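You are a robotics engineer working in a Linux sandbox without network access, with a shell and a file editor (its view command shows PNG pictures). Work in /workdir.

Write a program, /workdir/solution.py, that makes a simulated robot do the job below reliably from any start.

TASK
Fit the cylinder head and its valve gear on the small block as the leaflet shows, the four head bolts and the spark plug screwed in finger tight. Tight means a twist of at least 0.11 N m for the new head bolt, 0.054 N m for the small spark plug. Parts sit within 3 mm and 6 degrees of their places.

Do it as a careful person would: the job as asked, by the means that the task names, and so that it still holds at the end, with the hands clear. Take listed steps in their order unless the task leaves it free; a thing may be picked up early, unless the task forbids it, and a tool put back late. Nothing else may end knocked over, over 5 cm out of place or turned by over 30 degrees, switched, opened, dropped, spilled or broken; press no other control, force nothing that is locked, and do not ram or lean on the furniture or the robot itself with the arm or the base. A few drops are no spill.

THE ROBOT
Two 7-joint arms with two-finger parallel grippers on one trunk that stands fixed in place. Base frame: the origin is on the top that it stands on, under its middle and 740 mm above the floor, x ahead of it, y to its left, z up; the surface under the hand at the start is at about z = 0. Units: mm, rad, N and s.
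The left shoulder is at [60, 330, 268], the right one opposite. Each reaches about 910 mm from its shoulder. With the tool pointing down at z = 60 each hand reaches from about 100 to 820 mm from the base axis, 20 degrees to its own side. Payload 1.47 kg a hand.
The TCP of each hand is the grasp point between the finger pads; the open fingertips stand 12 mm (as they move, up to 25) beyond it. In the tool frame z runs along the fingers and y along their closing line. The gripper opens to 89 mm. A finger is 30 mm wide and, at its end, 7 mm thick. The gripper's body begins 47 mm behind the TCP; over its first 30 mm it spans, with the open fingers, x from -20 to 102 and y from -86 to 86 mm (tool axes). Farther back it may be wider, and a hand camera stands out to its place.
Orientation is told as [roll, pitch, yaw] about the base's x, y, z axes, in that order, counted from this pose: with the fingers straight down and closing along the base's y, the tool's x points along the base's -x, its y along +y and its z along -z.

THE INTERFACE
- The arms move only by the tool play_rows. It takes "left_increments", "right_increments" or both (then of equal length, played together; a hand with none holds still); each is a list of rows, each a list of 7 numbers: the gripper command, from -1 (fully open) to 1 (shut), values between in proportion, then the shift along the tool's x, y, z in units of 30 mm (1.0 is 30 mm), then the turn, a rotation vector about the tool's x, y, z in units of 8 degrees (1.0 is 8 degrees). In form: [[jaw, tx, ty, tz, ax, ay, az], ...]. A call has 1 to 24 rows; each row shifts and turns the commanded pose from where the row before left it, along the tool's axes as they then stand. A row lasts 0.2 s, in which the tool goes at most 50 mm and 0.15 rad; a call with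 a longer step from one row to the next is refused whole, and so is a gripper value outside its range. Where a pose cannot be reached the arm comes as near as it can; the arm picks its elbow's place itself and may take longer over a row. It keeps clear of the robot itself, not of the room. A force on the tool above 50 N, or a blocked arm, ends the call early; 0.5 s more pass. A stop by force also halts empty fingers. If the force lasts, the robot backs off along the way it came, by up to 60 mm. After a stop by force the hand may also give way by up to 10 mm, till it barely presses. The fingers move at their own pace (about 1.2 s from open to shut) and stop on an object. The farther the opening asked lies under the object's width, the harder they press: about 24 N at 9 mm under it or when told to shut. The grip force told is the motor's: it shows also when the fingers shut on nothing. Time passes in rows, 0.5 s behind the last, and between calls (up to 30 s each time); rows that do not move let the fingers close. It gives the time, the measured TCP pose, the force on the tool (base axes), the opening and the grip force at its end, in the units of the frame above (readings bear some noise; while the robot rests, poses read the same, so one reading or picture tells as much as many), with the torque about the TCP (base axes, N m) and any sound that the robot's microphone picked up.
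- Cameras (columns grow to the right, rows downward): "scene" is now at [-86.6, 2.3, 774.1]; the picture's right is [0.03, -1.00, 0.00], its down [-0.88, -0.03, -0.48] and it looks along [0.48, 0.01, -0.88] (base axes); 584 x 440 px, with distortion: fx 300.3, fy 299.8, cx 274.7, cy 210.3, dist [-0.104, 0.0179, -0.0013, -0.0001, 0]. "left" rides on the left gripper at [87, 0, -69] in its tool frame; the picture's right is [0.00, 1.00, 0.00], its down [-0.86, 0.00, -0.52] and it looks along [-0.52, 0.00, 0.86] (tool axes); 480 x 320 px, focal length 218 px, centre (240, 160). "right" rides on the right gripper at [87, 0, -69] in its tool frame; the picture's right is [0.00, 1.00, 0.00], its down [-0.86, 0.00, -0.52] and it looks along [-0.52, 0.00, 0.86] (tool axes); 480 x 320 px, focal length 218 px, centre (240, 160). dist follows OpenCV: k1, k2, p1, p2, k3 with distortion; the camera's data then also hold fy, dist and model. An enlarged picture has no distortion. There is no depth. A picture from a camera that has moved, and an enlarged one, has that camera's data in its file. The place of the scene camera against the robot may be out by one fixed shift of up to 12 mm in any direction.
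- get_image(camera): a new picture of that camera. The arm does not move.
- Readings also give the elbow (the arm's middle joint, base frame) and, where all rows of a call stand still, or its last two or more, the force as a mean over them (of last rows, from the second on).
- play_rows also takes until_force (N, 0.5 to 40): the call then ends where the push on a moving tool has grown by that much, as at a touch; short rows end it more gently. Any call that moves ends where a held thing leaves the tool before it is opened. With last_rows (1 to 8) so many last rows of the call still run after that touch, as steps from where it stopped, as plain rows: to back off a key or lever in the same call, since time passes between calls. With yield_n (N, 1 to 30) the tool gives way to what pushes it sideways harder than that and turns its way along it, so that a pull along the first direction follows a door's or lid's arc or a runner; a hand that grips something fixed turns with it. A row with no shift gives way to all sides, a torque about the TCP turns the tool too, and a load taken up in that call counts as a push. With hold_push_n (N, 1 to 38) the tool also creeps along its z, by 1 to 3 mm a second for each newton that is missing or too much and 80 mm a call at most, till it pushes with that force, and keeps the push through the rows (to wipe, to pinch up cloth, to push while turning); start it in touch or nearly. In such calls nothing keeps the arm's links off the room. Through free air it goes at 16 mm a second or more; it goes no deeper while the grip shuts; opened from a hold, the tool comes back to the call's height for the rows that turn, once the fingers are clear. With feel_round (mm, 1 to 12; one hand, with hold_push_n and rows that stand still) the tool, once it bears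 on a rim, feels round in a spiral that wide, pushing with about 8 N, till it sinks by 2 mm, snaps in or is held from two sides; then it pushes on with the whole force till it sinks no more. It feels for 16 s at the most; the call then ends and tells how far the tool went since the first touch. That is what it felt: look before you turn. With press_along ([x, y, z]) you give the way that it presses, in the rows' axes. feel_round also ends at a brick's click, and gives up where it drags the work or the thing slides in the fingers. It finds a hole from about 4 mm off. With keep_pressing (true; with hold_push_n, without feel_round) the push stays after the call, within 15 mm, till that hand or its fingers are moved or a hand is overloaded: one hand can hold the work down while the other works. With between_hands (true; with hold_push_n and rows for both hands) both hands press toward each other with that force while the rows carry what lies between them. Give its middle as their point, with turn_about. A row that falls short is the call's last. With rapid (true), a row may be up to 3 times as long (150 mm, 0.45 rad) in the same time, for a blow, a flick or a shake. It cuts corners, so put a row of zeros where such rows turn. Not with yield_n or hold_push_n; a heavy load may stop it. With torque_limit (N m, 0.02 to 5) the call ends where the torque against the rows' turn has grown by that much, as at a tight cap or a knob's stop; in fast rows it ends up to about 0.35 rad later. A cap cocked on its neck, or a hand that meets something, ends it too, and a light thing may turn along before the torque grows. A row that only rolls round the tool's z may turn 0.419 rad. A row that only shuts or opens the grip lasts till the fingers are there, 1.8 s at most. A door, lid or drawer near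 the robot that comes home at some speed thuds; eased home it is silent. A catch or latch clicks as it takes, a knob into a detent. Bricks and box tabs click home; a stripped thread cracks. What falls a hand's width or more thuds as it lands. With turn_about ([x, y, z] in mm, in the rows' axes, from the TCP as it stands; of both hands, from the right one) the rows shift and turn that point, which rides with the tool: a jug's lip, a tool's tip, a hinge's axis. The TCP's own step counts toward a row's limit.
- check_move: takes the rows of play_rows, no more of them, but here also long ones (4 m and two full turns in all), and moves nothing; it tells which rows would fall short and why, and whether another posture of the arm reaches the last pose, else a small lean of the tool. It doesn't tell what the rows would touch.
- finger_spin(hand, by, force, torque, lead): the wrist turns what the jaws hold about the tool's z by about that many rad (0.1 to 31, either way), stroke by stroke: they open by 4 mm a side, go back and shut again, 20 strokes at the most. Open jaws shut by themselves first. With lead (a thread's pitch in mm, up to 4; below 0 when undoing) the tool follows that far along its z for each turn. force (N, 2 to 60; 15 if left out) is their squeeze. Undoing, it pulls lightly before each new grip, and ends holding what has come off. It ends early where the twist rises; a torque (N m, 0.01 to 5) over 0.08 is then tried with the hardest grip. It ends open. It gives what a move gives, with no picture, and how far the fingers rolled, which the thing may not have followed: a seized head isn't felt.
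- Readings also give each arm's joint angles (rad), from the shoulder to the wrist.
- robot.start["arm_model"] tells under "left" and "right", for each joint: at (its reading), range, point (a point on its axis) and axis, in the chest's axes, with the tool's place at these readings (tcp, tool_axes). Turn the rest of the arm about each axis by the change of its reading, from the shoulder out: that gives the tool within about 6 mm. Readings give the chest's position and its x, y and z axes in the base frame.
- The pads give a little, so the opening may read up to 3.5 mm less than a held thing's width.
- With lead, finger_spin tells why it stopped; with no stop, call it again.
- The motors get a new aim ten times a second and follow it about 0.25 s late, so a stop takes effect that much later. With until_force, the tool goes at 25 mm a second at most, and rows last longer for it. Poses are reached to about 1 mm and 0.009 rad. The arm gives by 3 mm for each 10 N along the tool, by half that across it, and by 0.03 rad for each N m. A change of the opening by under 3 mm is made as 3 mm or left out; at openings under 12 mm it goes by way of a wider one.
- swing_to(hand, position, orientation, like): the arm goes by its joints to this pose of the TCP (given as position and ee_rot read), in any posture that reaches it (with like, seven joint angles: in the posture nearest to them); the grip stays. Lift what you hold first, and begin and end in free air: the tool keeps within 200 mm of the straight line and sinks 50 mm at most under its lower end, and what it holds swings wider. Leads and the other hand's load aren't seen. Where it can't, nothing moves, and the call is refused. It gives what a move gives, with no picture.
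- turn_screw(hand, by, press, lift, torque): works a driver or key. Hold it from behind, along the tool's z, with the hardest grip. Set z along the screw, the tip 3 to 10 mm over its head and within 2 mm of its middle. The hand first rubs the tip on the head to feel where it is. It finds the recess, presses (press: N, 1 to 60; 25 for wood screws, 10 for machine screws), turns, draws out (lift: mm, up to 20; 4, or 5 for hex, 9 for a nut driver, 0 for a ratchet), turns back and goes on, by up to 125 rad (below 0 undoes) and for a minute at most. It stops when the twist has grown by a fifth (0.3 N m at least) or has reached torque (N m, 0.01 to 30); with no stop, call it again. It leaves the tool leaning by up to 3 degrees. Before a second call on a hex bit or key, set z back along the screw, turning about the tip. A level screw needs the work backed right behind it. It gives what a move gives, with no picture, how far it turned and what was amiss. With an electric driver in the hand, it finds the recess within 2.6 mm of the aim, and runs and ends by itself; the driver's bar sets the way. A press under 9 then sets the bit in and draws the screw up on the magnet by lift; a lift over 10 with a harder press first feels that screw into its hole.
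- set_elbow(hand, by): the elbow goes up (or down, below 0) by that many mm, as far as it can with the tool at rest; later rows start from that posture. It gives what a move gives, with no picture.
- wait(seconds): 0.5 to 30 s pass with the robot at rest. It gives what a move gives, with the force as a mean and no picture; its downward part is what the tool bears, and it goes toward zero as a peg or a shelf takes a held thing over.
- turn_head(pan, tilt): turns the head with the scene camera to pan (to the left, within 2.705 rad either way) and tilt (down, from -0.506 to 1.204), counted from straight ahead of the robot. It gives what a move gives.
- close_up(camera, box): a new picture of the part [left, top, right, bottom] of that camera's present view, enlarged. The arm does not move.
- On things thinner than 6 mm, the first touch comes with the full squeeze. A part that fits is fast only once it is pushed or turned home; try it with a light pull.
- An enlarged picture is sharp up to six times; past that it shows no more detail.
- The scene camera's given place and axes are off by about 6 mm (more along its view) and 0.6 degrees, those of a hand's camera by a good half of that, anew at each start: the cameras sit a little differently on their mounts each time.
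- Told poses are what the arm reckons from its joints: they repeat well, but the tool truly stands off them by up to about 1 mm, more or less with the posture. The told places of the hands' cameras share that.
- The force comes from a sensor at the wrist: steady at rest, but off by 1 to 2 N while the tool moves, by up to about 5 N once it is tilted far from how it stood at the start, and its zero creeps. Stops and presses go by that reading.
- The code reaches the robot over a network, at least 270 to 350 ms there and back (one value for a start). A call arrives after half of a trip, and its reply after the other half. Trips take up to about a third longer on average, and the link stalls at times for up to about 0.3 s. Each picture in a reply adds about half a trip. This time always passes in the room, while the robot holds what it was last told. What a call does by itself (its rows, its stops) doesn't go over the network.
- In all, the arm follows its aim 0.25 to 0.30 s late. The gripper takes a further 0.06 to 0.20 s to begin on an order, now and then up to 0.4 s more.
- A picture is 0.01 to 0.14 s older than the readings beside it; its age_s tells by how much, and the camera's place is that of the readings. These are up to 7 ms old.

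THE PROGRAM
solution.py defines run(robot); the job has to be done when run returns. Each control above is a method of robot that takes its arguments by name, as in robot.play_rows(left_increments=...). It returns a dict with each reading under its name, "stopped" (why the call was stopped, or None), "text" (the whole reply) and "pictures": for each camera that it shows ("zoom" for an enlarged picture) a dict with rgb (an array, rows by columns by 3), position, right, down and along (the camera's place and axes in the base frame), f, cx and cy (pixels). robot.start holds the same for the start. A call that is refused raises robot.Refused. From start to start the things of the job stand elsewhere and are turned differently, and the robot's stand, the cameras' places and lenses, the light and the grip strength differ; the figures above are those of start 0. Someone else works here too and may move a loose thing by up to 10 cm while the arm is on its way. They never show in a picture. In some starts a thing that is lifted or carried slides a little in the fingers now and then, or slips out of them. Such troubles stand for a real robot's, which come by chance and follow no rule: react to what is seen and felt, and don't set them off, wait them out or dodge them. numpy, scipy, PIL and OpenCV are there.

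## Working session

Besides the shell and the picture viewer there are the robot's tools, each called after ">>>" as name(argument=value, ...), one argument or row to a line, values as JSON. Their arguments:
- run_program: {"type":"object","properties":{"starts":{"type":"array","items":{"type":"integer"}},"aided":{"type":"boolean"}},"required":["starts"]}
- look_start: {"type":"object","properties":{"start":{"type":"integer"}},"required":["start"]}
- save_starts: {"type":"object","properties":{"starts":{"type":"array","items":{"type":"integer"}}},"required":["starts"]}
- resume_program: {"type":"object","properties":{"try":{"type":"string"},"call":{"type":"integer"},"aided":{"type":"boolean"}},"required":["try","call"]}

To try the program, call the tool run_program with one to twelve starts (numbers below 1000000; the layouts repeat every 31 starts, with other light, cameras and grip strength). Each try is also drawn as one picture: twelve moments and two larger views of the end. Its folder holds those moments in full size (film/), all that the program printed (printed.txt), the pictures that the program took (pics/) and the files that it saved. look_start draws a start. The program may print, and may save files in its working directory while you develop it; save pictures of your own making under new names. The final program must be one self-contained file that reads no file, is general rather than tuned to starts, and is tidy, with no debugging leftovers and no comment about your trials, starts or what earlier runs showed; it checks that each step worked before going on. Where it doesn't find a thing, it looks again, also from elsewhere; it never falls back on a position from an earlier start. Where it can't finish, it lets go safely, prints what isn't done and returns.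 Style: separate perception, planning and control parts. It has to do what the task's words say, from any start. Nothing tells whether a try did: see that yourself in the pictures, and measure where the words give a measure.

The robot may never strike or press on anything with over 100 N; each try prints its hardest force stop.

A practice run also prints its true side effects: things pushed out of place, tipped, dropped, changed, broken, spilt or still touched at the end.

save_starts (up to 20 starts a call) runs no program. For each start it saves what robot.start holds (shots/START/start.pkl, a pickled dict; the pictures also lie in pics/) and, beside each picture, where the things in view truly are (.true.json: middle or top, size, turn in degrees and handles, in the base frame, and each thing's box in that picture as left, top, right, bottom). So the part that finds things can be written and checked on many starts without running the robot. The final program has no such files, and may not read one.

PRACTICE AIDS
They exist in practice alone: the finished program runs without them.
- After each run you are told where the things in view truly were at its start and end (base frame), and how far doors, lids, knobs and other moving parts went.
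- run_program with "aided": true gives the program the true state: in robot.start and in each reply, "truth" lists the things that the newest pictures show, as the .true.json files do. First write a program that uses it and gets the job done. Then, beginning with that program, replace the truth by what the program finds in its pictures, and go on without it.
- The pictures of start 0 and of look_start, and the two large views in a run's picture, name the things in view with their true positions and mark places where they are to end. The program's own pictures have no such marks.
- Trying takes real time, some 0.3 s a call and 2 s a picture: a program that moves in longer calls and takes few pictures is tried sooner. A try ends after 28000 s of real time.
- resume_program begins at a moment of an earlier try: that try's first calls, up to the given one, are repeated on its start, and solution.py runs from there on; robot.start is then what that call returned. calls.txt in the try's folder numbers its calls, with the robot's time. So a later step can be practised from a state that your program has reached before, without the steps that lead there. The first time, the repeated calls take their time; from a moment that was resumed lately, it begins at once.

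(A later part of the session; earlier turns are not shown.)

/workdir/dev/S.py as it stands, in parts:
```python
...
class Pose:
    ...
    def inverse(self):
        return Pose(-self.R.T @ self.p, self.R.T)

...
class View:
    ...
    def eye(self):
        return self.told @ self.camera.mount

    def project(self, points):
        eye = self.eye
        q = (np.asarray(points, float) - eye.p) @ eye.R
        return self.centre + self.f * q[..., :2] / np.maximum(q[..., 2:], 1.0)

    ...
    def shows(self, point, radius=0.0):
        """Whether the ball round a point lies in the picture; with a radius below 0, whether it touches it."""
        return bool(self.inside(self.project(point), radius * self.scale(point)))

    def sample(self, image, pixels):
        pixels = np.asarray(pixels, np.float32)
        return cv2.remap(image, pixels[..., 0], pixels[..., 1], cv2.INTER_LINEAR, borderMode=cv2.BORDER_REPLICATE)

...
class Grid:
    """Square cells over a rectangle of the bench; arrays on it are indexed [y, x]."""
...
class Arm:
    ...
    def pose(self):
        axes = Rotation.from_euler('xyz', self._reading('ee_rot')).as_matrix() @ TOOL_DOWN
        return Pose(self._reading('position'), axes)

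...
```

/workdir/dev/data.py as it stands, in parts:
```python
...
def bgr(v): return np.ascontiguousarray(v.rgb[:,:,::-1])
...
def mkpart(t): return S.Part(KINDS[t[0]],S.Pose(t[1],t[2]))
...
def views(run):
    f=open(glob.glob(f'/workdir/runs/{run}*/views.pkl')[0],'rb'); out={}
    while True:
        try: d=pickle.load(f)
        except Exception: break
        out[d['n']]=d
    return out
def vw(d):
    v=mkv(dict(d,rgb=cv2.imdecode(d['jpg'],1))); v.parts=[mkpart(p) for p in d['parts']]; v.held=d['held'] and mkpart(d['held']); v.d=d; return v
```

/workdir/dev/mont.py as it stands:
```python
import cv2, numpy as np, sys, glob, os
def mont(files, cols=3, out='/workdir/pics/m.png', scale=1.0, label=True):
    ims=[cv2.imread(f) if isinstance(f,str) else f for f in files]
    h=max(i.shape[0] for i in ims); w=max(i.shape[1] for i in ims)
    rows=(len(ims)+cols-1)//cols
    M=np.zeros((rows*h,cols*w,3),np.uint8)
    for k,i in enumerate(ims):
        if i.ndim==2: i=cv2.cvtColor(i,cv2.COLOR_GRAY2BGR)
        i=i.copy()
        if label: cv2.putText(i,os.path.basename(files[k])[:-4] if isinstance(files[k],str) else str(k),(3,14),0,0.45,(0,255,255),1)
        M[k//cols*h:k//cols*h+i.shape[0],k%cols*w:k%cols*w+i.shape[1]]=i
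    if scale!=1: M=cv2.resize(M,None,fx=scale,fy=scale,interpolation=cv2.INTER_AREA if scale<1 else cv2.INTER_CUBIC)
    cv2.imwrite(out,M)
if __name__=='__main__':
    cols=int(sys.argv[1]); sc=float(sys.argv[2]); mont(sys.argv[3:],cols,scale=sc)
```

```bash
cd /workdir; cat src/c1_view.py src/c2_fit.py
```

```text
# ----------------------------------------------------------------------------------------------
# Perception: pictures
# ----------------------------------------------------------------------------------------------

@dataclass
class Camera:
    """What is learnt about a hand's camera on this run."""
    mount: Pose = Pose()        # its true place, counted from its told place
    wood: np.ndarray = None     # the bench's hue as it sees it


class View:
    """An enlarged picture with its pinhole camera, and the hand that may hide some of it."""

    def __init__(self, picture, camera, hand):
        self.rgb, self.f = picture['rgb'], picture['f']
        self.centre = np.array([picture['cx'], picture['cy']]) - 0.5
        self.told = Pose(picture['position'], np.transpose([picture[k] for k in ('right', 'down', 'along')]))
        self.camera, self.hand = camera, hand
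        self._fields = {}

    @property
    def eye(self):
        return self.told @ self.camera.mount

    def project(self, points):
        eye = self.eye
        q = (np.asarray(points, float) - eye.p) @ eye.R
        return self.centre + self.f * q[..., :2] / np.maximum(q[..., 2:], 1.0)

    def scale(self, point):
        """Pixels per mm at a point."""
        eye = self.eye
        return self.f / max(1.0, float((point - eye.p) @ eye.R[:, 2]))

    def inside(self, pixels, margin=2.0):
        height, width = self.rgb.shape[:2]
        return ((pixels >= margin) & (pixels <= [width - 1 - margin, height - 1 - margin])).all(-1)

    def shows(self, point, radius=0.0):
        """Whether the ball round a point lies in the picture; with a radius below 0, whether it touches it."""
        return bool(self.inside(self.project(point), radius * self.scale(point)))

    def sample(self, image, pixels):
        pixels = np.asarray(pixels, np.float32)
        return cv2.remap(image, pixels[..., 0], pixels[..., 1], cv2.INTER_LINEAR, borderMode=cv2.BORDER_REPLICATE)

    def smooth(self, blur):
        return cv2.GaussianBlur(self.rgb.astype(np.float32), (0, 0), blur)

    def colours(self):
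        """Logarithmic brightness, and the hue as red against blue and as red and blue against green."""
        red, green, blue = cv2.split(np.log(self.smooth(1.2) + 6))
        return (red + green + blue) / 3, cv2.merge([red - blue, (red + blue) / 2 - green])

    def material(self, name):
        """The pixels that have a material's colour."""
        if name not in self._fields:
            light, hue = self.colours()
            warm, purple = cv2.split(hue - self.camera.wood.astype(np.float32))
            bench = (np.hypot(warm / 0.17, purple / 0.03) < 1) & (light > 3.4)
            rack = (warm > -0.08) & (warm < 0.45) & (purple > 0.025)
            plate = (warm < -0.48) & (light > 3)
            self._fields.update(
                {'any': np.ones_like(bench), 'not bare': ~(bench | plate)}, ground=bench | rack | plate, plate=plate,
                steel=(warm < -0.15) & (warm > -0.56) & (purple > 0),
                blue=(warm < -0.7) & (purple > 0.09),
                orange=warm > 0.25,
                brass=(purple < -0.06) & (warm > -0.25) & (light > 4.5))
        return self._fields[name]

    def edge_field(self, blur):
        """Per pixel the doubled direction of the colour's slope, of length near 1 on a clear edge."""
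        blur = max(1.0, round(2 * blur) / 2)
        if blur not in self._fields:
            image = self.smooth(blur)
            gx, gy = cv2.Sobel(image, -1, 1, 0, scale=blur / 8), cv2.Sobel(image, -1, 0, 1, scale=blur / 8)
            xx, yy, xy = (gx * gx).sum(2), (gy * gy).sum(2), (gx * gy).sum(2)
            weight = xx + yy + (0.035 * (image.mean(2) + 25)) ** 2
            self._fields[blur] = cv2.merge([(xx - yy) / weight, 2 * xy / weight]).astype(np.float16)
        return self._fields[blur].astype(np.float32)


def bench_hue(views):
    """The commonest hue of the well lit pixels."""
    hues = np.vstack([hue[::4, ::4][light[::4, ::4] > 3.8] for light, hue in (view.colours() for view in views)])
    common = np.median(hues, 0)
    for radius in (0.2, 0.1, 0.08):
        common = np.median(hues[np.linalg.norm(hues - common, axis=1) < radius], 0)
    return common


class Grid:
    """Square cells over a rectangle of the bench; arrays on it are indexed [y, x]."""

    def __init__(self, low, high, pitch):
        self.low, self.pitch = np.array(low[:2], float), pitch
        self.shape = tuple(int(count) for count in np.ceil((np.array(high[:2]) - self.low) / pitch)[::-1])

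    def cells(self, points):
        return (np.asarray(points)[..., :2] - self.low) / self.pitch

    def place(self, cells):
        return self.low + self.pitch * np.asarray(cells, float)

    def read(self, array, points):
        column, row = np.moveaxis(np.clip(self.cells(points).round().astype(int), 0, np.array(self.shape[::-1]) - 1), -1, 0)
        return array[row, column]

    def fill(self, array, points, value):
        """Paints the convex hull of the points."""
        hull = cv2.convexHull((16 * self.cells(points)).round().astype(np.int32))
        return cv2.fillConvexPoly(array, hull, float(value), shift=4)

    def flatten(self, view, image, z):
        """An image of a view as it lies on the plane at height z; 0 where the view does not reach."""
        eye = view.eye
        lens = np.array([[view.f, 0, view.centre[0]], [0, view.f, view.centre[1]], [0, 0, 1]])
        plane = np.transpose([self.pitch * X, self.pitch * Y, [*self.low, z] - eye.p])
        return cv2.warpPerspective(image.astype(np.float32), lens @ eye.R.T @ plane, self.shape[::-1],
                                   flags=cv2.INTER_LINEAR | cv2.WARP_INVERSE_MAP)


# ----------------------------------------------------------------------------------------------
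# Perception: fitting a part's model to the edges in pictures
# ----------------------------------------------------------------------------------------------

def visible_edges(part, view, others):
    """The part's edge points that the view shows, with their pixels and their normals in the picture.

    Last comes the number of points that a wider picture from the same place would show.
    """
    eye = view.eye.p
    points, tangents = part.outline(eye)
    for other in (part, view.hand, *others):
        aside = np.linalg.norm(np.cross(other.middle - eye, unit(part.middle - eye)))
        if aside < other.kind.radius + part.kind.radius:
            clear = ~other.hides(points, eye)
            points, tangents = points[clear], tangents[clear]
    pixels = view.project(points)
    seen = view.inside(pixels)
    along = unit(view.project(points[seen] + 0.1 * tangents[seen]) - pixels[seen])
    return points[seen], pixels[seen], along @ [[0, 1], [-1, 0]], len(points)


def share_in_sight(part, view, others):
    """How much of what a part shows to the camera is in the picture and not behind other things."""
    points, _ = part.outline(view.eye.p)
    return len(visible_edges(part, view, others)[0]) / max(1, np.count_nonzero(~part.hides(points, view.eye.p)))


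def agreement(part, views, others=(), shifts=np.zeros((1, 3)), blur=0.4):
    """For each shift of the part, how well the pictures' edges run along the model's: about 0 to 1."""
    total, count, least = np.zeros(len(shifts)), 0, 12
    for view in views:
        points, pixels, normals, unhidden = visible_edges(part, view, others)
        if len(points):
            doubled = np.stack([normals[:, 0] ** 2 - normals[:, 1] ** 2, 2 * normals[:, 0] * normals[:, 1]], 1)
            found = view.sample(view.edge_field(blur * view.scale(part.middle)), view.project(points + shifts[:, None]))
            total, count, least = total + (found * doubled).sum((1, 2)), count + len(points), max(least, 0.8 * unhidden)
    return total / max(count, least)


def align(part, views, others, reach, turns=(0,)):
    """The best of the level shifts within reach and of these turns, with its agreement."""
    pitch = max(0.7, reach / 12)
    steps = pitch * np.arange(-int(reach / pitch), int(reach / pitch) + 1)
    shifts = np.array([[x, y, 0] for x in steps for y in steps if np.hypot(x, y) <= reach])
    results = []
    for turn in turns:
        turned = part.pose.turned(Z, turn, part.middle)
        scores = agreement(Part(part.kind, turned), views, others, shifts, 0.8 * pitch)
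        results.append((scores.max(), Part(part.kind, turned.shifted(shifts[scores.argmax()]))))
    return max(results, key=lambda result: result[0])


@dataclass
class Matches:
    """Model points, in the part's own frame, and the edges found for them in one view."""
    view: View
    points: np.ndarray
    pixels: np.ndarray
    normals: np.ndarray
    weights: np.ndarray

    def misses(self, pose):
        """By how many mm each model point misses its edge, weighted."""
        return ((self.view.project(pose(self.points)) - self.pixels) * self.normals).sum(1) * self.weights


def match_edges(part, view, others, reach):
    """Looks across each visible model edge, as far as `reach`, for the clearest step in colour."""
    points, pixels, normals, _ = visible_edges(part, view, others)
    if not len(points):
        return None
    scale = view.scale(part.middle)
    span = max(2.5, reach * scale)
    offsets = np.linspace(-span, span, 21)
    pitch = offsets[1] - offsets[0]
    profiles = view.sample(view.smooth(max(0.8, span / 6)), pixels[:, None] + offsets[:, None] * normals[:, None])
    slopes = np.linalg.norm(np.gradient(profiles, axis=1), axis=2) / (profiles.mean((1, 2)) + 25)[:, None]
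    rows, best = np.arange(len(points)), (slopes * (1 - 0.6 * (offsets / span) ** 2)).argmax(1).clip(1, 19)
    before, peak, after = (slopes[rows, best + step] for step in (-1, 0, 1))
    between = np.clip((after - before) / np.maximum(2 * (2 * peak - before - after), 1e-6), -1, 1)
    found = pixels + (offsets[best] + between * pitch)[:, None] * normals
    strength = peak / pitch * max(1.0, span / 6)
    weights = strength / np.hypot(strength, 0.04) * (peak >= 0.97 * np.maximum(before, after)) * view.inside(found)
    return Matches(view, part.pose.inverse()(points), found, normals, weights / scale)


def moved(pose, about, freedoms, amounts):
    """The pose after so many steps of each freedom; a freedom is a shift and a turn about a point."""
    twist = np.asarray(amounts) @ freedoms
    return pose.turned(twist[3:], 1, about).shifted(twist[:3])


def freedoms_of(shifts=(), turns=()):
    """Ways to move, each as long as the move that is to be expected along it."""
    return np.array([[*shift, 0, 0, 0] for shift in shifts] + [[0, 0, 0, *turn] for turn in turns], float)


def refine(part, views, others, freedoms, reaches=(1.6, 1.0, 0.6), about=None):
    """Moves the part along its freedoms until its edges lie on those in the views."""
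    start, about, amounts = part.pose, part.middle if about is None else about, np.zeros(len(freedoms))
    for reach in reaches:
        matches = [found for found in (match_edges(part, view, others, reach) for view in views) if found]

        def misses(trial):
            pose = moved(start, about, freedoms, trial)
            return np.concatenate([found.misses(pose) for found in matches] + [0.3 * trial])

        amounts = least_squares(misses, amounts, loss='cauchy', f_scale=reach / 4, max_nfev=12).x
        part = Part(part.kind, moved(start, about, freedoms, amounts))
    return part


def best_views(views, part, count=3):
    """The views of a part from the few places that look down on it most steeply."""
    showing = [view for view in views if view.inside(view.project(part.outline(view.eye.p)[0])).mean() > 0.1]
    slants = [round(1 - unit(view.eye.p - part.middle)[2], 3) for view in showing]
    return [view for view, slant in zip(showing, slants) if slant in sorted(set(slants))[:count]]


def locate(part, views, others=(), reach=6.0, turn=6.0, height_play=0.0, tip_play=0.0):
    """Finds a part near where it is thought to be. Gives the agreement and the part as found."""
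    half = np.ptp(part.corners[:, :2], axis=0).max() / 2
    count = int(np.ceil(turn / np.degrees(1.8 / half))) if part.period else 0
    _, part = align(part, views, others, reach, turn / max(count, 1) * np.arange(-count, count + 1))
    turns = [6 * Z, tip_play * np.cross(Z, part.pose.R[:, 0])] if part.period else []
    freedoms = freedoms_of([3 * X, 3 * Y, height_play * Z], turns)
    part = refine(part, views, others, freedoms, ((4, 3) if height_play > 8 else ()) + (1.6, 1.0, 0.6))
    return float(agreement(part, views, others)[0]), part


def follow_slide(part, views, pivot, closing):
    """A held part as the views show it: between the pads it may have sunk, or swung about the closing line."""
    lever = np.linalg.norm(np.cross(part.corners - pivot, closing), axis=1).max()
    sinkings, results = np.outer(np.arange(-1, 12), -Z), []
    for swing in np.linspace(-24, 24, 2 * int(lever / 4) + 5):
        swung = part.pose.turned(closing, swing, pivot)
        scores = agreement(Part(part.kind, swung), views, (), sinkings, 0.8)
        results.append((scores.max() - abs(swing) / 300, Part(part.kind, swung.shifted(sinkings[scores.argmax()]))))
    freedoms = freedoms_of([Z, 0.5 * np.cross(Z, closing), 0.3 * closing], [60 / lever * closing])
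    still, slid = (refine(start, views, (), freedoms, (1.0, 0.6), pivot)
                   for start in (part, max(results, key=lambda result: result[0])[1]))
    clearly = agreement(slid, views)[0] > max(0.3, agreement(still, views)[0] + 0.17)
    return slid if clearly and np.linalg.norm(slid.corners - part.corners, axis=1).max() > 2.5 else part


def read_roll(shaft, views, others):
    """The camshaft's pose, rolled about its axis to where the views show its lobes."""
    rolls = np.arange(-180, 180, 2.5)
    scores = np.zeros(len(rolls))
    for view in views:
        seen = refine(shaft, [view], others, freedoms_of([X, Y]))
        for index, roll in enumerate(rolls):
            for kind in LOBES:
                scores[index] += agreement(Part(kind, seen.pose @ Pose(R=rotation(X, roll))), [view], [seen, *others], blur=0.25)[0]
    return shaft.pose @ Pose(R=rotation(X, rolls[ndimage.gaussian_filter1d(scores, 1.5, mode='wrap').argmax()]))


def roll_of(pose):
    """By how much a level shaft's lobes are turned from pointing up."""
    return bearing([pose.R[2, 2], pose.R[2, 1]])
```

```bash
cd /workdir; cat src/c3_search.py src/c4_scene.py; cat dev/x_log.py dev/data.py dev/ed.py
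```

```text
# ----------------------------------------------------------------------------------------------
# Perception: searching the bench
# ----------------------------------------------------------------------------------------------

BENCH = Grid((-40, -800), (760, 800), 2.0)


def blanked(view, parts):
    """1 where a view shows none of these parts, else 0. Things may stand on the block's plate."""
    free = np.ones(view.rgb.shape[:2], np.uint8)
    for part in parts:
        if view.shows(part.middle, -part.kind.radius):
            for solid in part.kind.solids:
                if solid is not PLATE:
                    pixels = view.project(part.pose(solid.corners))
                    cv2.fillConvexPoly(free, cv2.convexHull(pixels.round().astype(np.int32)), 0)
    return cv2.erode(free, np.ones((5, 5)))


def material_map(views, material, z, known=()):
    """The share of the views that see a material at each cell of the plane at height z."""
    sums = np.zeros((*BENCH.shape, 2), np.float32)
    for view in views:
        free = blanked(view, known)
        sums += BENCH.flatten(view, cv2.merge([free, free * view.material(material)]), z)
    return sums[..., 1] / np.maximum(sums[..., 0], 0.5)


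def signed_distance(mask):
    """For each cell of the bench the mm to the mask; below 0 inside it."""
    outside, inside = (cv2.distanceTransform(side.astype(np.uint8), cv2.DIST_L2, 5) for side in (~mask, mask))
    return BENCH.pitch * np.clip(outside - inside, -500, 500)


def find_clutter(views):
    """Where the bench ends, or bears something wider than any part: the leaflet, a bottle, the robot."""
    labels, _ = ndimage.label(material_map(views, 'ground', 0) > 0.2)
    taken = labels != 1 + np.bincount(labels.ravel())[1:].argmax()
    core = (signed_distance(taken) < -54) | (signed_distance(labels == 0) < -30) & (material_map(views, 'any', 0) < 0.5)
    clutter = (taken & (signed_distance(core) < 80)).astype(np.uint8)
    for centre, radius in ROBOT_FEET:
        BENCH.fill(clutter, ring(centre, radius)[:, 0], 1)
    return clutter > 0


def likely_places(part, views, known, clutter, count):
    """The part, shifted and turned to where a patch of its colour has its size and shape."""
    solids = [part.pose(solid.corners) for solid in part.kind.solids]
    corners = np.vstack(solids)[:, :2]
    share = material_map(views, part.kind.material, solids[0][:, 2].max(), known)
    half = BENCH.pitch * np.ceil(np.hypot(*corners.T).max() / BENCH.pitch + 4)
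    stamp = Grid([-half] * 2, [half + BENCH.pitch / 2] * 2, BENCH.pitch)
    rim_weight = 2.5 if part.kind.radius < 50 else 1.2
    yaws, scores = np.arange(0, max(part.period, 1), 10), []
    for yaw in yaws:
        inner = np.zeros(stamp.shape, np.float32)
        for points in solids:
            stamp.fill(inner, points @ rotation(Z, yaw).T, 1)
        rim = cv2.dilate(inner, np.ones((7, 7))) - inner
        scores.append(cv2.filter2D(share ** 2, -1, inner / inner.sum() - rim_weight * rim / rim.sum()))
    tie_break = np.linspace(0, 1e-6, share.size).reshape(share.shape)
    best, best_yaw = np.max(scores, 0) + tie_break, yaws[np.argmax(scores, 0)]
    window = 2 * int(np.ptp(corners, axis=0).min() / 2 / BENCH.pitch + 1) + 1
    peaks = (best == ndimage.maximum_filter(best, window)) & (best > 0.02) & (signed_distance(clutter) > 4)
    rows, columns = np.nonzero(peaks)
    order = np.argsort(-best[rows, columns])[:count]
    return [Part(part.kind, Pose.level([*BENCH.place((column, row)), 0], best_yaw[row, column]) @ part.pose)
            for row, column in zip(rows[order], columns[order])]


def resting(part, known):
    """The part, lifted onto the block's plate where it would else be sunk in it."""
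    corners = part.corners
    for block in (other for other in known if other.kind is BLOCK):
        own = block.pose.inverse()(corners)
        sunk = (PLATE.distance(own * [1, 1, 0] + Z) < -0.5) & (own[:, 2] < PLATE.high[2])
        feet = own[:, 2] < own[:, 2].min() + 2
        if sunk[feet].mean() > 0.6:
            return part.moved(Pose((PLATE.high[2] - own[:, 2].min()) * Z))
        if sunk.any():
            return part.moved(Pose((PLATE.high[2] - own[sunk, 2].min()) / 2 * Z))
    return part


def search(kind, poses, views, known, clutter, height_play=0.0):
    """The parts of a kind that the views show, apart from those known, each with its agreement, the best first."""
    results = []
    for pose in poses:
        for guess in likely_places(Part(kind, pose), views, known, clutter, kind.count + int(2 + 80 / kind.radius)):
            guess = resting(guess, known)
            near = best_views(views, guess)
            for flip in ((0, 180) if guess.period == 360 else (0,)) if near else ():
                part = Part(kind, guess.pose.turned(Z, flip, guess.middle))
                results.append(locate(part, near, known, 5 + kind.radius / 10, 30 if guess.period == 60 else 8, height_play))
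    found = []
    for score, part in sorted(results, key=lambda result: -result[0]):
        if not any(min(other.distance(part.middle), part.distance(other.middle)) < 2 for other in [*known, *(p for _, p in found)]):
            found.append((score, part))
    return found


def calibrate(camera, views, block):
    """Learns the camera's mount from views of the bare deck. Gives the block as this camera then sees it."""
    sightings = [(view, *locate(block, [view], reach=12, turn=2, height_play=12)) for view in views]
    matches = [match_edges(seen, view, (), 0.6) for view, score, seen in sightings if score > 0.7]
    spread = np.array([4, 4, 7, 0.4, 0.4, 0.4, 10, 10, 3])

    def block_pose(values):
        return Pose.level([block.pose.p[0] + values[6], block.pose.p[1] + values[7], 0], block.pose.yaw + values[8])

    def misses(values):
        camera.mount = Pose(values[:3], rotation(values[3:6], 1))
        return np.concatenate([found.misses(block_pose(values)) for found in matches] + [values / spread])

    values = least_squares(misses, np.zeros(9), loss='soft_l1', f_scale=0.5).x
    if len(matches) >= 3 and np.median(np.abs(misses(values))) < 0.5:
        return Part(BLOCK, block_pose(values))
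    camera.mount = Pose()
    return None


# ----------------------------------------------------------------------------------------------
# Perception: what stands where
# ----------------------------------------------------------------------------------------------

LEVELS = np.array([6, 10, 18, 30, 44, 70, 100, 130, 165, 200, 240, 280])
CONVINCING = {CAMSHAFT: 0.25, PLUG: 0.42, DOWEL: 0.45}


def convincing(kind):
    """The least agreement at which a part is taken to be there."""
    return CONVINCING.get(kind, 0.5)


class Scene:
    """The parts as last seen, and the height of whatever else stands on the bench."""

    def __init__(self):
        self.block, self.loose, self.fitted = None, [], []
        self.lost = []          # parts that slipped away, or were not where they seemed to be
        self.clutter = np.zeros(BENCH.shape, bool)
        self.relief = np.full((*BENCH.shape, len(LEVELS)), 500, np.float32)     # the mm to what reaches each level

    @property
    def parts(self):
        return [self.block, *self.fitted, *self.loose] if self.block else []

    def besides(self, *parts):
        return [other for other in self.parts if other not in parts]

    def loose_ones(self, kind):
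        return [part for part in self.loose if part.kind is kind]

    def fitted_ones(self, kind):
        return [part for part in self.besides(*self.loose) if part.kind is kind]

    def fitted_at(self, kind, place):
        return next((part for part in self.fitted_ones(kind) if apart(part.pose.p, place) < 10), None)

    def bare_washers(self):
        """The fitted washers that no bolt holds yet."""
        return [washer for washer in self.fitted_ones(WASHER) if not self.fitted_at(BOLT, washer.pose.p)]

    def loosen(self, part):
        self.fitted.remove(part)
        self.loose.append(part)

    def lose(self, part):
        if part in self.loose:
            self.loose.remove(part)
        self.lost.append(part)

    def missing(self, kind):
        return kind.count - len(self.loose_ones(kind)) - len(self.fitted_ones(kind))

    def see_block_at(self, pose):
        """Each arm has its own reckoning of the block; what is fitted on it goes along."""
        was = self.block.pose
        for part in (self.block, *self.fitted):
            part.pose = part.pose.turned(Z, pose.yaw - was.yaw, was.p).shifted(pose.p - was.p)

    def find_block(self, views):
        self.clutter = find_clutter(views)
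        cameras = {id(view.camera): view.camera for view in views}.values()
        results = [result for camera in cameras for result in search(
            BLOCK, BLOCK.laid_out, [view for view in views if view.camera is camera], [], self.clutter, height_play=12)]
        score, block = max(results, key=lambda result: result[0], default=(0, None))
        if score > 0.6:
            self.block = Part(BLOCK, Pose.level(block.pose.p * [1, 1, 0], block.pose.yaw))

    def take_stock(self, views):
        """Brings the scene up to date with views of the whole bench."""
        self.clutter = find_clutter(views)
        for part in list(self.loose):
            near = best_views(views, part)
            if near and locate(part, near, self.besides(part))[0] < 0.8 * convincing(part.kind):
                self.lose(part)
        for kind in LOOSE_KINDS:
            self.find_missing(kind, views)
        self.map_heights(views)

    def find_missing(self, kind, views):
        """Looks for the parts of a kind that are not known, but not where one was twice sought in vain."""
        if self.missing(kind) > 0:
            gone = [part.middle for part in self.lost if part.kind is kind]
            poses = kind.laid_out + (kind.fallen if gone else ())
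            found = [part for score, part in search(kind, poses, views, self.parts, self.clutter)
                     if score > convincing(kind) and sum(apart(part.middle, place) < 4 for place in gone) < 2]
            self.loose += found[:self.missing(kind)]
            self._line_up_washers()

    def _line_up_washers(self):
        """Washers on their rail get their x axis along it."""
        washers = [part for part in self.loose + self.lost if part.kind is WASHER and part.on_stand]
        places = np.array([part.pose.p for part in washers])
        if washers and np.ptp(places, axis=0).max() > 20:
            along = np.linalg.svd(places - places.mean(0))[2][0]
            for part in washers:
                part.pose = Pose.level(part.pose.p, bearing(along))

    def map_heights(self, views):
        """Racks get the height that goes with their parts; wider things reach up as far as no view sees through."""
        stuff = ndimage.binary_opening(material_map(views, 'not bare', 3, self.parts) > 0.7, np.ones((5, 5)))
        stuff = ndimage.binary_closing(stuff, np.ones((7, 7)))
        heights = 30.0 * stuff
        places = BENCH.place(np.moveaxis(np.indices(BENCH.shape)[::-1], 0, -1))
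        nearest = np.full(BENCH.shape, 30.0)
        for part in (part for part in self.loose if part.on_stand and part.kind is not CAMSHAFT):
            beyond = np.linalg.norm(places - part.middle[:2], axis=-1) - part.kind.radius / 3
            heights[stuff & (beyond < nearest)] = part.kind.stand
            nearest = np.minimum(nearest, beyond)
        foreign = stuff & (material_map(views, 'ground', 3) < 0.3)
        tall = self.clutter | foreign & (signed_distance(signed_distance(foreign) < -16) < 24)
        for below, level in zip(LEVELS[3:], LEVELS[4:]):
            heights[tall] = level
            tall &= material_map(views, 'ground', level) < 0.2
        self.relief = np.dstack([signed_distance(heights > below) for below in (0, *LEVELS[:-1])])

    def clearance(self, points, besides=()):
        """For each point the mm to the nearest thing; below 0 inside it."""
        aside, above = BENCH.read(self.relief, points), points[:, 2:] - LEVELS
        outside = np.hypot(np.maximum(aside, 0), np.maximum(above, 0))
        room = np.minimum(points[:, 2] + 1.0, np.where(outside > 0, outside, np.maximum(aside, above)).min(1))
        for part in self.besides(*besides):
            near = ((points - part.middle) ** 2).sum(1) < (part.kind.radius + 30) ** 2
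            if near.any():
                room[near] = np.minimum(room[near], part.distance(points[near]))
        return room

    def open_ground(self, places):
        """For each place on the bench the mm to the nearest thing that stands on it."""
        return np.min([BENCH.read(self.relief, places)[:, 0]] + [part.distance(places) for part in self.parts], 0)


import pickle as _pk, time as _tm, traceback as _tb, signal as _sg, os as _os, sys as _sys
_T0=_tm.time(); _out=open('log.txt','w'); _bin=open('views.pkl','wb'); _J=[None]; _N=[0,0]; _LIMIT=55*60
np.set_printoptions(precision=2,suppress=True,linewidth=200)
_NAMES={'head':'cylinder head','gasket':'head gasket','camshaft':'short camshaft','cap':'camshaft cap','bolt':'head bolt','plug':'spark plug','washer':'head washer','tappet':'tappet','spring':'valve spring','dowel':'head dowel'}
class _Abort(BaseException): pass
def _alarm(*a): raise _Abort('watchdog')
def _arm_alarm(t):
    try: _sg.signal(_sg.SIGALRM,_alarm); _sg.alarm(t)
    except ValueError: pass
def _rd(): return _J[0].hands.arms['left'].readings
def _say(s): print(f"{_N[0]:4d} {_rd()['clock']:5.0f} {_tm.time()-_T0:4.0f} {s}",file=_out,flush=True)
def _dp(p): return (p.kind.name,p.pose.p.copy(),p.pose.R.copy())
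def _true(p):
    tr=[t for t in _rd().get('truth',[]) if _NAMES.get(p.kind.name,'?') in t['name']]
    if not tr: return ''
    t=min(tr,key=lambda t:np.linalg.norm(t['centre']-p.middle)); d=t['centre']-p.middle
    return f" true{d.round(1)} t{t['tilt']}" if np.linalg.norm(d)<25 else ' true?'
def _wrap(cls,name,after):
    f=getattr(cls,name)
    def g(self,*a,**k):
        r=f(self,*a,**k); after(self,r,*a,**k); return r
    setattr(cls,name,g)
_call0=Arm._call
def _call(self,control,**k):
    if _tm.time()-_T0>_LIMIT: raise _Abort('time limit')
    _arm_alarm(900); r=_call0(self,control,**k); _arm_alarm(500); _N[0]+=1
    t=r['text']; extra=[l for l in t.split('\n') if any(w in l for w in ('sound','out of reach','fall short','felt','first touch','rolled'))]
    if r.get('stopped') or extra: _say(f"   {control} {self.side[0]} {[x for x in k if 'incre' not in x and x not in('hand','by','torque','lead')]} at{self.pose.p.round()} STOP={r.get('stopped')} | {' / '.join(extra)[:260]}")
    return r
Arm._call=_call
def _pics(self,views,*a,**k):
    J=_J[0]; who=[]; f=_sys._getframe(2)
    while f and len(who)<6: who.append(f.f_code.co_name); f=f.f_back
    who=[w for w in who if w not in('g','pictures_of','<genexpr>','<listcomp>')]
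    for v in views:
        _N[1]+=1
        _pk.dump(dict(n=_N[1],call=_N[0],who=who,side=self.side,jpg=cv2.imencode('.jpg',v.rgb,[cv2.IMWRITE_JPEG_QUALITY,96,cv2.IMWRITE_JPEG_SAMPLING_FACTOR,cv2.IMWRITE_JPEG_SAMPLING_FACTOR_444])[1],
            f=v.f,centre=v.centre,told=v.told.__dict__,mount=v.camera.mount.__dict__,wood=v.camera.wood,hand=v.hand.pose.__dict__,width=round(self.width),
            parts=[_dp(p) for p in J.scene.parts],held=J.hands.held and _dp(J.hands.held),truth=_rd().get('truth',[])),_bin)
    _bin.flush()
_wrap(Arm,'pictures',_pics)
def _held(h,what):
    if h.held:
        p=h.held.moved(h.arm.pose); h.arm.pictures_of(p.corners,6)
        _say(f"  {what} #{_N[1]} {p.kind.name} {p.middle.round(1)} w{h.arm.width:.1f} F{np.array(h.arm._reading('force')).round(1)}{_true(p)}")
_rise0=Arm.rise
def _rise(self,by,**k):
    h=_J[0].hands; lifting=_sys._getframe(1).f_code.co_name=='take'
    if lifting: _held(h,'gripped')
    r=_rise0(self,by,**k)
    if lifting: _held(h,'lifted')
    return r
Arm.rise=_rise
_wrap(Hands,'travel',lambda h,r,goal:_held(h,'entry'))
_wrap(Hands,'lower',lambda h,r,goal,push:_say(f"  lowered left={r:.1f} aside{(h.arm.pose.p-goal.p)[:2].round(1)}"))
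_wrap(Hands,'screw_in',lambda h,r,t:_say(f"  screwed {r}"))
_wrap(Eyes,'get_bearings',lambda e,r:_say(f"bearings {[(s,p.p.round(1),round(p.yaw,1)) for s,p in e.hands.blocks.items()]} missing {[(k.name,e.scene.missing(k)) for k in LOOSE_KINDS if e.scene.missing(k)]}"))
_wrap(Eyes,'survey',lambda e,r:_say(f"SURVEY missing {[(k.name,e.scene.missing(k)) for k in LOOSE_KINDS if e.scene.missing(k)]}"))
_wrap(Eyes,'seek',lambda e,r,kind,near:_say(f"SEEK {kind.name} {near.round()} {r} {[p.middle.round() for p in e.scene.loose_ones(kind)]}"))
_wrap(Eyes,'examine',lambda e,r,way:_say(f"  examined #{_N[1]} {way.part.kind.name} {way.part.middle.round(1)}{_true(way.part)}"+(f" roll{roll_of(way.part.pose):.1f}" if way.part.kind is CAMSHAFT else '')))
_wrap(Eyes,'confirm',lambda e,r,part,v:_say(f"  confirmed #{_N[1]} {part.middle.round(1)}{_true(part)}"))
_wrap(Eyes,'look_over',lambda e,r,part:r or _say(f"  NOT SEEN #{_N[1]} {part.kind.name}{_true(part)}"))
def _prep(j,r,step,place,*a):
    w=r[0]; _say(f"way {step.kind.name} {w.side} lean{w.lean} hold{holds_of(w.part).index(w.hold)} tw{wrist_twist(w.side,w.pick):.0f} open{w.opening} g{w.grasp.p.round()} crowd{crowding(j.scene,w.pick,w.opening,[w.part]):.0f}"+(f" SPOT{w.spot.p}" if w.spot else f" seat tilt{w.place(step,step.seat(j.scene,place)).tilt:.0f}"))
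_wrap(Job,'prepare',_prep)
def _rev(j,r,step,place,part,meant):
    off=step.seat(j.scene,place).inverse()@part.pose
    _say(f"  placed #{_N[1]} {part.kind.name} off{off.p.round(1)} roll{roll_of(off):.1f}{_true(part)} {'ok' if part in j.scene.fitted else 'AGAIN'}")
_wrap(Job,'review',_rev)
_wrap(Setback,'__init__',lambda s,r,what,tool=None:_say(f"SETBACK {what}"))
_watch0=Eyes.watch_load
def _watch(e,hold):
    a=e.hands.held.pose; _watch0(e,hold); b=e.hands.held.pose
    if np.linalg.norm(a.p-b.p)+np.linalg.norm(a.turn_to(b))>0.01: _say(f"  SLID #{_N[1]} {(b.p-a.p).round(1)} {a.turn_to(b).round(1)}{_true(e.hands.held.moved(e.hands.arm.pose))}")
Eyes.watch_load=_watch
Defeat.__init__=lambda s,what:(Exception.__init__(s,what),_say(f"DEFEAT {what}"))[0]
_wrap(Job,'__init__',lambda j,r,robot:_J.__setitem__(0,j))
_run=run
def run(robot):
    try: _run(robot); _say('END '+str(_J[0].undone()))
    except BaseException: print(_tb.format_exc()[-900:]); _say('CRASH '+_tb.format_exc()[-1500:])
    _arm_alarm(0)
import sys,pickle,glob,os,importlib.util,time,numpy as np,cv2
sys.path.insert(0,'/workdir/dev')
from mont import mont
def build(tail=None,out='/workdir/dev/S.py'):
    src=''.join(open(f).read() for f in sorted(glob.glob('/workdir/src/*.py')))
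    if tail: src+=open(tail).read()
    open(out,'w').write(src)
if __name__=='__main__':
    build(sys.argv[1] if len(sys.argv)>1 else None,'/workdir/solution.py'); sys.exit()
build()
import S
np.set_printoptions(precision=2,suppress=True,linewidth=160)
def mkviews(d,cams):
    out=[]; H,W=d['rgb'].shape[:2]; R=d['told']['R']
    for r in range(0,H,320):
        for c in range(0,W,480):
            v=S.View(dict(rgb=np.ascontiguousarray(d['rgb'][r:r+320,c:c+480]),f=d['f'],cx=d['centre'][0]+.5-c,cy=d['centre'][1]+.5-r,position=d['told']['p'],right=R[:,0],down=R[:,1],along=R[:,2]),cams[d['side']],S.Part(S.fingers(89),S.Pose(**d['tool'])))
            v.side=d['side']; out.append(v)
    return out
def load(start):
    f=sorted(glob.glob(f'/workdir/runs/01[89]_start{start}/data.pkl'))[-1]; d=pickle.load(open(f,'rb'))
    cams={s:S.Camera() for s in ('left','right')}
    for k in ('views','cal'): d[k]=[v for x in d[k] for v in mkviews(x,cams)]
    for s in cams: cams[s].wood=S.bench_hue([v for v in d['views'] if v.side==s])
    d['cams']=cams; d['dir']=os.path.dirname(f); return d
def bgr(v): return np.ascontiguousarray(v.rgb[:,:,::-1])
def overlay(v,part,others=(),size=300,margin=1.25):
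    c=v.project(part.middle); r=part.kind.radius*v.scale(part.middle)*margin; k=size/2/r
    M=np.array([[k,0,size/2-k*c[0]],[0,k,size/2-k*c[1]]]); im=cv2.warpAffine(bgr(v),M,(size,size),flags=cv2.INTER_CUBIC)
    _,px,_,_=S.visible_edges(part,v,others)
    for p in px@M[:,:2].T+M[:,2]: cv2.circle(im,tuple(int(x) for x in np.round(p*8)),7,(0,255,0),-1,cv2.LINE_AA,3)
    return im
TR={0:(335,-20),1:(335,-20),2:(335,180),3:(335,30),4:(285,-70),5:(235,230),6:(285,130),7:(285,230),8:(335,-20),9:(285,130),10:(335,-220),11:(335,-120)}
NAMES={'head':'cylinder head','gasket':'head gasket','camshaft':'short camshaft','cap':'camshaft cap','bolt':'head bolt','plug':'spark plug','washer':'head washer','tappet':'tappet','spring':'valve spring','dowel':'head dowel'}
def calibrated(s):
    d=load(s); b=S.Part(S.BLOCK,S.Pose.level([*TR[s],0],-90))
    for side,cam in d['cams'].items():
        vs=[v for v in d['cal'] if v.side==side][:6]+[v for v in d['views'] if v.side==side and v.shows(b.pose([0,0,80]),10)]
        r=S.calibrate(cam,vs,b)
        if r is None: print('nocal',s,side); cam.mount=S.Pose()
    d['block']=b; return d
KINDS={k.name:k for k in (S.BLOCK,*S.LOOSE_KINDS)}
def mkpart(t): return S.Part(KINDS[t[0]],S.Pose(t[1],t[2]))
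def mkv(d):
    R=d['told']['R']; return S.View(dict(rgb=d['rgb'],f=d['f'],cx=d['centre'][0]+.5,cy=d['centre'][1]+.5,position=d['told']['p'],right=R[:,0],down=R[:,1],along=R[:,2]),S.Camera(S.Pose(**d['mount']),d['wood']),S.Part(S.fingers(d['width']),S.Pose(**d['hand'])))
def log(run):
    L=pickle.load(open(glob.glob(f'/workdir/runs/{run}*/log.pkl')[0],'rb'))
    for r in L:
        if 'views' in r: r['views']=[mkv(v) for v in r['views']]
        if 'part' in r: r['part']=mkpart(r['part']); r['others']=[mkpart(o) for o in r['others']]
    return L
def views(run):
    f=open(glob.glob(f'/workdir/runs/{run}*/views.pkl')[0],'rb'); out={}
    while True:
        try: d=pickle.load(f)
        except Exception: break
        out[d['n']]=d
    return out
def vw(d):
    v=mkv(dict(d,rgb=cv2.imdecode(d['jpg'],1))); v.parts=[mkpart(p) for p in d['parts']]; v.held=d['held'] and mkpart(d['held']); v.d=d; return v
def sub(p,*pairs):
    p='/workdir/src/'+p if '/' not in p else p
    s=open(p).read()
    for a,b in pairs:
        assert s.count(a)==1,(p,a,s.count(a))
        s=s.replace(a,b)
    open(p,'w').write(s)
def between(p,start,end,new):
    p='/workdir/src/'+p if '/' not in p else p
    s=open(p).read(); assert s.count(start)==1,(start,s.count(start))
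    a=s.index(start); b=s.index(end,a+1) if end else len(s)
    open(p,'w').write(s[:a]+new+s[b:])
```

```bash
cd /workdir/dev; cat t30.py; cat t13.py; cat mock.py | head -150; ls ../runs | tail -30
```

```text
from data import *
C=[c for f in sorted(glob.glob('/tmp/cand_*.pkl')) for c in pickle.load(open(f,'rb'))]
def plain(F,D,least): return sum((f*d).sum() for f,d in zip(F,D))/max(least,sum(map(len,D))) if F else 0
def cov(F,D,least):
    if not F: return 0
    n=sum(map(len,D)); F=np.vstack(F); D=np.vstack(D); m=D.mean(0)
    return (F*(D-m)).sum()/max(least,n)/max(0.3,1-m@m)
def covv(F,D,least):
    if not F: return 0
    n=sum(map(len,D)); tot=0; den=0
    for f,d in zip(F,D): m=d.mean(0); tot+=(f*(d-m)).sum(); den+=len(d)*(1-m@m)
    return tot/max(den,0.3*n)*n/max(least,n)
if __name__=='__main__':
  for k in S.LOOSE_KINDS:
    for name,fn in (('plain',plain),('cov',cov),('covv',covv)):
        T=sorted((fn(*c[6]),c[0][2:]) for c in C if c[1]==k.name and c[3] and not c[2] and c[0] not in('022_start2','024_start6'))
        row=f'{k.name:9}{name:6} true '+' '.join(f'{a:.2f}' for a,b in T[:4])+f' med {T[len(T)//2][0]:.2f}'
        for fallen in (0,1): row+=' | false '+' '.join(f'{a:.2f}' for a in sorted((fn(*c[6]) for c in C if c[1]==k.name and not c[3] and c[2]==fallen),reverse=True)[:5])
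        print(row)
  print([(c[1],round(c[4],2),c[5].round()) for c in C if c[0]=='024_start6' and c[1] in('washer','spring')])
import sys; sys.path.insert(0,'/workdir/dev')
from data import *
from S import *
import S
def scene_of(s):
    f=f'/tmp/scene{s}.pkl'
    sc=Scene()
    if os.path.exists(f):
        b,l,sc.clutter,sc.relief=pickle.load(open(f,'rb')); sc.block=mkpart(b); sc.loose=[mkpart(x) for x in l]; return sc
    d=calibrated(s); sc.find_block(d['views']); sc.take_stock(d['views'])
    dp=lambda p:(p.kind.name,p.pose.p,p.pose.R)
    pickle.dump((dp(sc.block),[dp(p) for p in sc.loose],sc.clutter,sc.relief),open(f,'wb'))
    for p in sc.loose:
        tr=[np.array(x['centre']) for x in d['truth'] if NAMES[p.kind.name] in x['name']]
        if len(tr)>=p.kind.count and min(apart(p.middle,c) for c in tr)>3: print('WRONG',p.kind.name,p.middle)
    return sc
last=[0]
def cheap(*stages):
    from heapq import heappop,heappush
    queue, serial = [(0.0, 0, 0, None)], 0
    while queue:
        cost, _, depth, choice = heappop(queue)
        if depth == len(stages): last[0]=cost; return choice
        for extra, option in stages[depth](choice):
            if np.isfinite(extra): serial += 1; heappush(queue, (cost + extra, serial, depth + 1, option))
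S.cheapest=cheap
if __name__=='__main__':
  for s in map(int,sys.argv[1:]):
    t=time.time(); sc=scene_of(s); print('==',s,len(sc.loose),sc.block.pose.p.round(),f'{time.time()-t:.0f}s'); side='left'; row=''
    for step in STEPS:
        for place in step.places:
            for n in range(4):
                t=time.time(); seat=step.seat(sc,place)
                w=Planner(sc,step,seat,sc.loose_ones(step.kind),{x:8*(x!=side) for x in SIDE_SIGN},[],n).best()
                if w is None: print('NO WAY',step.kind.name); sc.fitted.append(Part(step.kind,seat)); break
                side=w.side; pl=w.place(step,seat); dt=time.time()-t
                if last[0]>60 or w.lean or dt>4: print(f'  {step.kind.name} {side} cost{last[0]:.0f} d{apart(w.part.middle,SHOULDER[side]):.0f} lean{w.lean} hold{holds_of(w.part).index(w.hold)} open{w.opening} pick s{strain(side,w.pick):.0f} c{crowding(sc,w.pick,w.opening,[w.part]):.0f} place s{strain(side,pl):.0f} c{crowding(sc,pl.shifted(2*Z),w.hold.width+6,[w.part]):.0f} t{pl.tilt:.0f}',w.spot and w.spot.p,f'{dt:.1f}s')
                else: row+=f' {step.kind.name[:3]}{side[0].upper()}{last[0]:.0f}'
                if w.spot: w.part.pose=w.spot; continue
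                sc.loose.remove(w.part); sc.fitted.append(Part(step.kind,seat@w.turn)); break
        if step.thread:
            for p in sc.fitted_ones(step.kind): r=screw_grasp(sc,step,p,{x:8*(x!=side) for x in SIDE_SIGN}); row+=f' T{r and r[0][0]}{last[0]:.0f}'
    print(row,flush=True)
import sys,os; sys.path.insert(0,'/workdir/dev')
import data, pickle, numpy as np
from scipy.spatial.transform import Rotation
data.build('/workdir/dev/x_log.py','/tmp/M.py'); sys.path.insert(0,'/tmp'); os.makedirs('/tmp/mock',exist_ok=True); os.chdir('/tmp/mock')
import M
K={k.name:k for k in (M.BLOCK,*M.LOOSE_KINDS)}; mk=lambda t:M.Part(K[t[0]],M.Pose(t[1],t[2]))
b,l,cl,rel=pickle.load(open(f'/tmp/scene{sys.argv[1]}.pkl','rb'))
class Robot:
    class Refused(Exception): pass
    def __init__(s):
        s.P={'left':M.Pose.tool((317,44,374),0),'right':M.Pose.tool((403,-227,288),0)}; s.w={'left':88.7,'right':88.7}; s.t=0; s.start=s.rd()
    def rd(s,stopped=None):
        d=dict(clock=s.t,stopped=stopped,text='',pictures={})
        for k,p in s.P.items():
            d.update({k+'_position':p.p,k+'_ee_rot':Rotation.from_matrix(p.R@M.TOOL_DOWN).as_euler('xyz'),k+'_grip_width':s.w[k],k+'_force':[0,0,0],k+'_joint angles':[0]*6+[np.radians(M.wrist_twist(k,p))*M.SIDE_SIGN[k]]})
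        return d
    def play_rows(s,**k):
        side='left' if 'left_increments' in k else 'right'; rows=k[side+'_increments']; assert 1<=len(rows)<=24
        for r in rows:
            assert np.linalg.norm(r[1:4])*30<=50 and np.linalg.norm(r[4:])*8<=8.6,r
            s.P[side]=s.P[side]@M.Pose(np.array(r[1:4])*30,M.rotation(np.array(r[4:])*8,1)); s.t+=.2
            w=(1-r[0])/2*88.7; f=sys._getframe(); 
            if w<1:
                while f and f.f_code.co_name!='take': f=f.f_back
                if f: s.w[side]=f.f_locals['way'].hold.width
            else: s.w[side]=w
        if 'hold_push_n' in k:
            f=sys._getframe()
            while f and 'goal' not in f.f_locals: f=f.f_back
            s.P[side]=f.f_locals['goal']
        return s.rd()
    def check_move(s,**k): return s.rd()
    def swing_to(s,hand,position,orientation,like): s.P[hand]=M.Pose.tool(position,np.degrees(orientation[2])); return s.rd()
    def finger_spin(s,hand,**k): s.P[hand]=s.P[hand].shifted(-7.5*M.Z); return s.rd('the twist at the wrist rose to the torque asked for')
    def close_up(s,camera,box):
        e=s.P[camera]@M.HAND_CAMERA; k=480/(box[2]-box[0]); d=s.rd()
        d['pictures']['zoom']=dict(rgb=np.full((320,480,3),120,np.uint8),f=218*k,cx=(240-box[0])*k,cy=(160-box[1])*k,position=e.p,right=e.R[:,0],down=e.R[:,1],along=e.R[:,2]); return d
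M.locate=lambda part,*a,**k:(1.0,M.Part(part.kind,part.pose)); M.read_roll=lambda s,*a:s.pose; M.calibrate=lambda c,v,b:M.Part(b.kind,b.pose)
def fb(s,v): s.block=mk(b); s.clutter=cl
def ts(s,v):
    s.loose=[mk(x) for x in l]
    if len(sys.argv)>2:
        c=s.loose_ones(M.CAMSHAFT)[0]; c.pose=c.pose@M.Pose(R=M.rotation(M.X,float(sys.argv[2])))
M.Scene.find_block=fb; M.Scene.take_stock=ts; M.Scene.map_heights=lambda s,v:setattr(s,'relief',rel)
M.run(Robot())
021_start9
022_start1
022_start2
022_start3
022_start4
022_start5
022_start6
022_start7
022_start9
023_start5
024_start0
024_start1
024_start10
024_start11
024_start12
024_start13
024_start14
024_start17
024_start18
024_start6
024_start7
024_start8
025_start0
025_start1
025_start10
025_start11
025_start12
025_start6
025_start7
025_start8
```

```bash
cd /workdir/dev; cat > t32.py <<'E'
from data import *
for run in ['024_start6','024_start0']:
    V=views(run)
    last={}
    for n,d in V.items():
        key=(d['side'],tuple(np.round(d['mount']['p'],1)))
        if key not in last: last[key]=n; print(run,n,d['side'],d['who'][:3],np.round(d['mount']['p'],1))
E
python3 t32.py; grep -h bearings ../runs/024_start*/log.txt | cut -c1-220
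```

```text
024_start6 1 left ['overview', 'sweep_bench', 'get_bearings'] [0. 0. 0.]
024_start6 25 right ['overview', 'sweep_bench', 'get_bearings'] [0. 0. 0.]
024_start6 61 left ['look_at', 'examine', 'prepare'] [ 2.7 -1.2 -3.4]
024_start0 1 left ['overview', 'sweep_bench', 'get_bearings'] [0. 0. 0.]
024_start0 25 right ['overview', 'sweep_bench', 'get_bearings'] [0. 0. 0.]
024_start0 61 left ['look_at', 'examine', 'prepare'] [-0.3 -0.5  5. ]
024_start0 84 right ['look_at', 'examine', 'prepare'] [ 1.5  0.6 -4.7]
 118   132  251 bearings [('right', array([335., -20.,   0.]), -90.0), ('left', array([334.9, -20.2,   0. ]), -89.8)] missing []
 118   133  262 bearings [('right', array([334.4, -19.7,   0. ]), -90.0), ('left', array([334.6, -21. ,   0. ]), -90.2)] missing []
 117   135  258 bearings [('right', array([ 334.9, -219.1,    0. ]), -90.1), ('left', array([ 335.3, -219.8,    0. ]), -90.0)] missing []
 118   137  257 bearings [('right', array([ 334.7, -119.7,    0. ]), -89.9), ('left', array([ 334.8, -120.7,    0. ]), -90.1)] missing []
 118   141  248 bearings [('right', array([334.9,  80.5,   0. ]), -90.0), ('left', array([333.9,  80.4,   0. ]), -89.9)] missing []
 118   141  244 bearings [('right', array([334.6,  30.5,   0. ]), -90.1), ('left', array([336.1,  29.2,   0. ]), -90.3)] missing []
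 118   145  258 bearings [('right', array([284.8, -70.1,   0. ]), -90.0), ('left', array([285.8, -70. ,   0. ]), -90.2)] missing [('gasket', 1), ('dowel', 1)]
 118   135  256 bearings [('right', array([285.3,  30.1,   0. ]), -89.8), ('left', array([284.2,  30. ,   0. ]), -89.9)] missing []
 118   133  252 bearings [('right', array([285.8,  29.9,   0. ]), -89.8), ('left', array([284.8,  29.8,   0. ]), -90.1)] missing []
 119   143  254 bearings [('right', array([284.7, 129.6,   0. ]), -90.0), ('left', array([285., 130.,   0.]), -90.0)] missing []
 117   146  253 bearings [('right', array([284.8, 229.2,   0. ]), -89.9), ('left', array([285. , 230.1,   0. ]), -89.9)] missing []
 118   142  253 bearings [('right', array([334.8, -20.5,   0. ]), -90.1), ('left', array([335.8, -19.3,   0. ]), -90.0)] missing []
```

```bash
cd /workdir/dev; cat > t33.py <<'E'
from data import *
ims=[]
for run in ['024_start14','024_start0','024_start7','024_start10']:
    V=views(run); cal=[d for d in V.values() if 'calibrate' in d['who']]
    later=[d for d in V.values() if d['n']>61]
    blk=mkpart(later[0]['parts'][0])
    sweep=[d for d in V.values() if d['n']<=48]
    g=S.Grid((-110,-80),(110,80),0.5)
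    yy,xx=np.indices(g.shape); P=blk.pose(np.dstack([g.low[0]+xx*.5,g.low[1]+yy*.5,np.full(g.shape,8.)]).reshape(-1,3))
    best=None
    for d in sweep:
        m=[x for x in later if x['side']==d['side']]
        if not m: continue
        v=vw(dict(d,mount=m[0]['mount']))
        c=blk.pose([0,-55,8])
        if v.shows(c,25):
            own=blk.pose.inverse()(v.eye.p)
            if own[1]<-50 and (best is None or abs(own[0])<best[0]): best=(abs(own[0]),v)
    if best is None: continue
    v=best[1]; im=v.sample(bgr(v),v.project(P).reshape(*g.shape,2))[::-1].copy()
    cv2.rectangle(im,(int((-28+110)*2),int((80+48)*2)),(int((28+110)*2),int((80+63)*2)),(0,255,0),1)
    ims.append(im)
cv2.imwrite('../pics/m.png',np.vstack([np.hstack(ims[:2]),np.hstack((ims[2:]+ims)[:2])]))
E
python3 t33.py
```

```text
Traceback (most recent call last):
  File "/workdir/dev/t33.py", line 23, in <module>
    cv2.imwrite('../pics/m.png',np.vstack([np.hstack(ims[:2]),np.hstack((ims[2:]+ims)[:2])]))
                                           ~~~~~~~~~^^^^^^^^^
ValueError: need at least one array to concatenate
```

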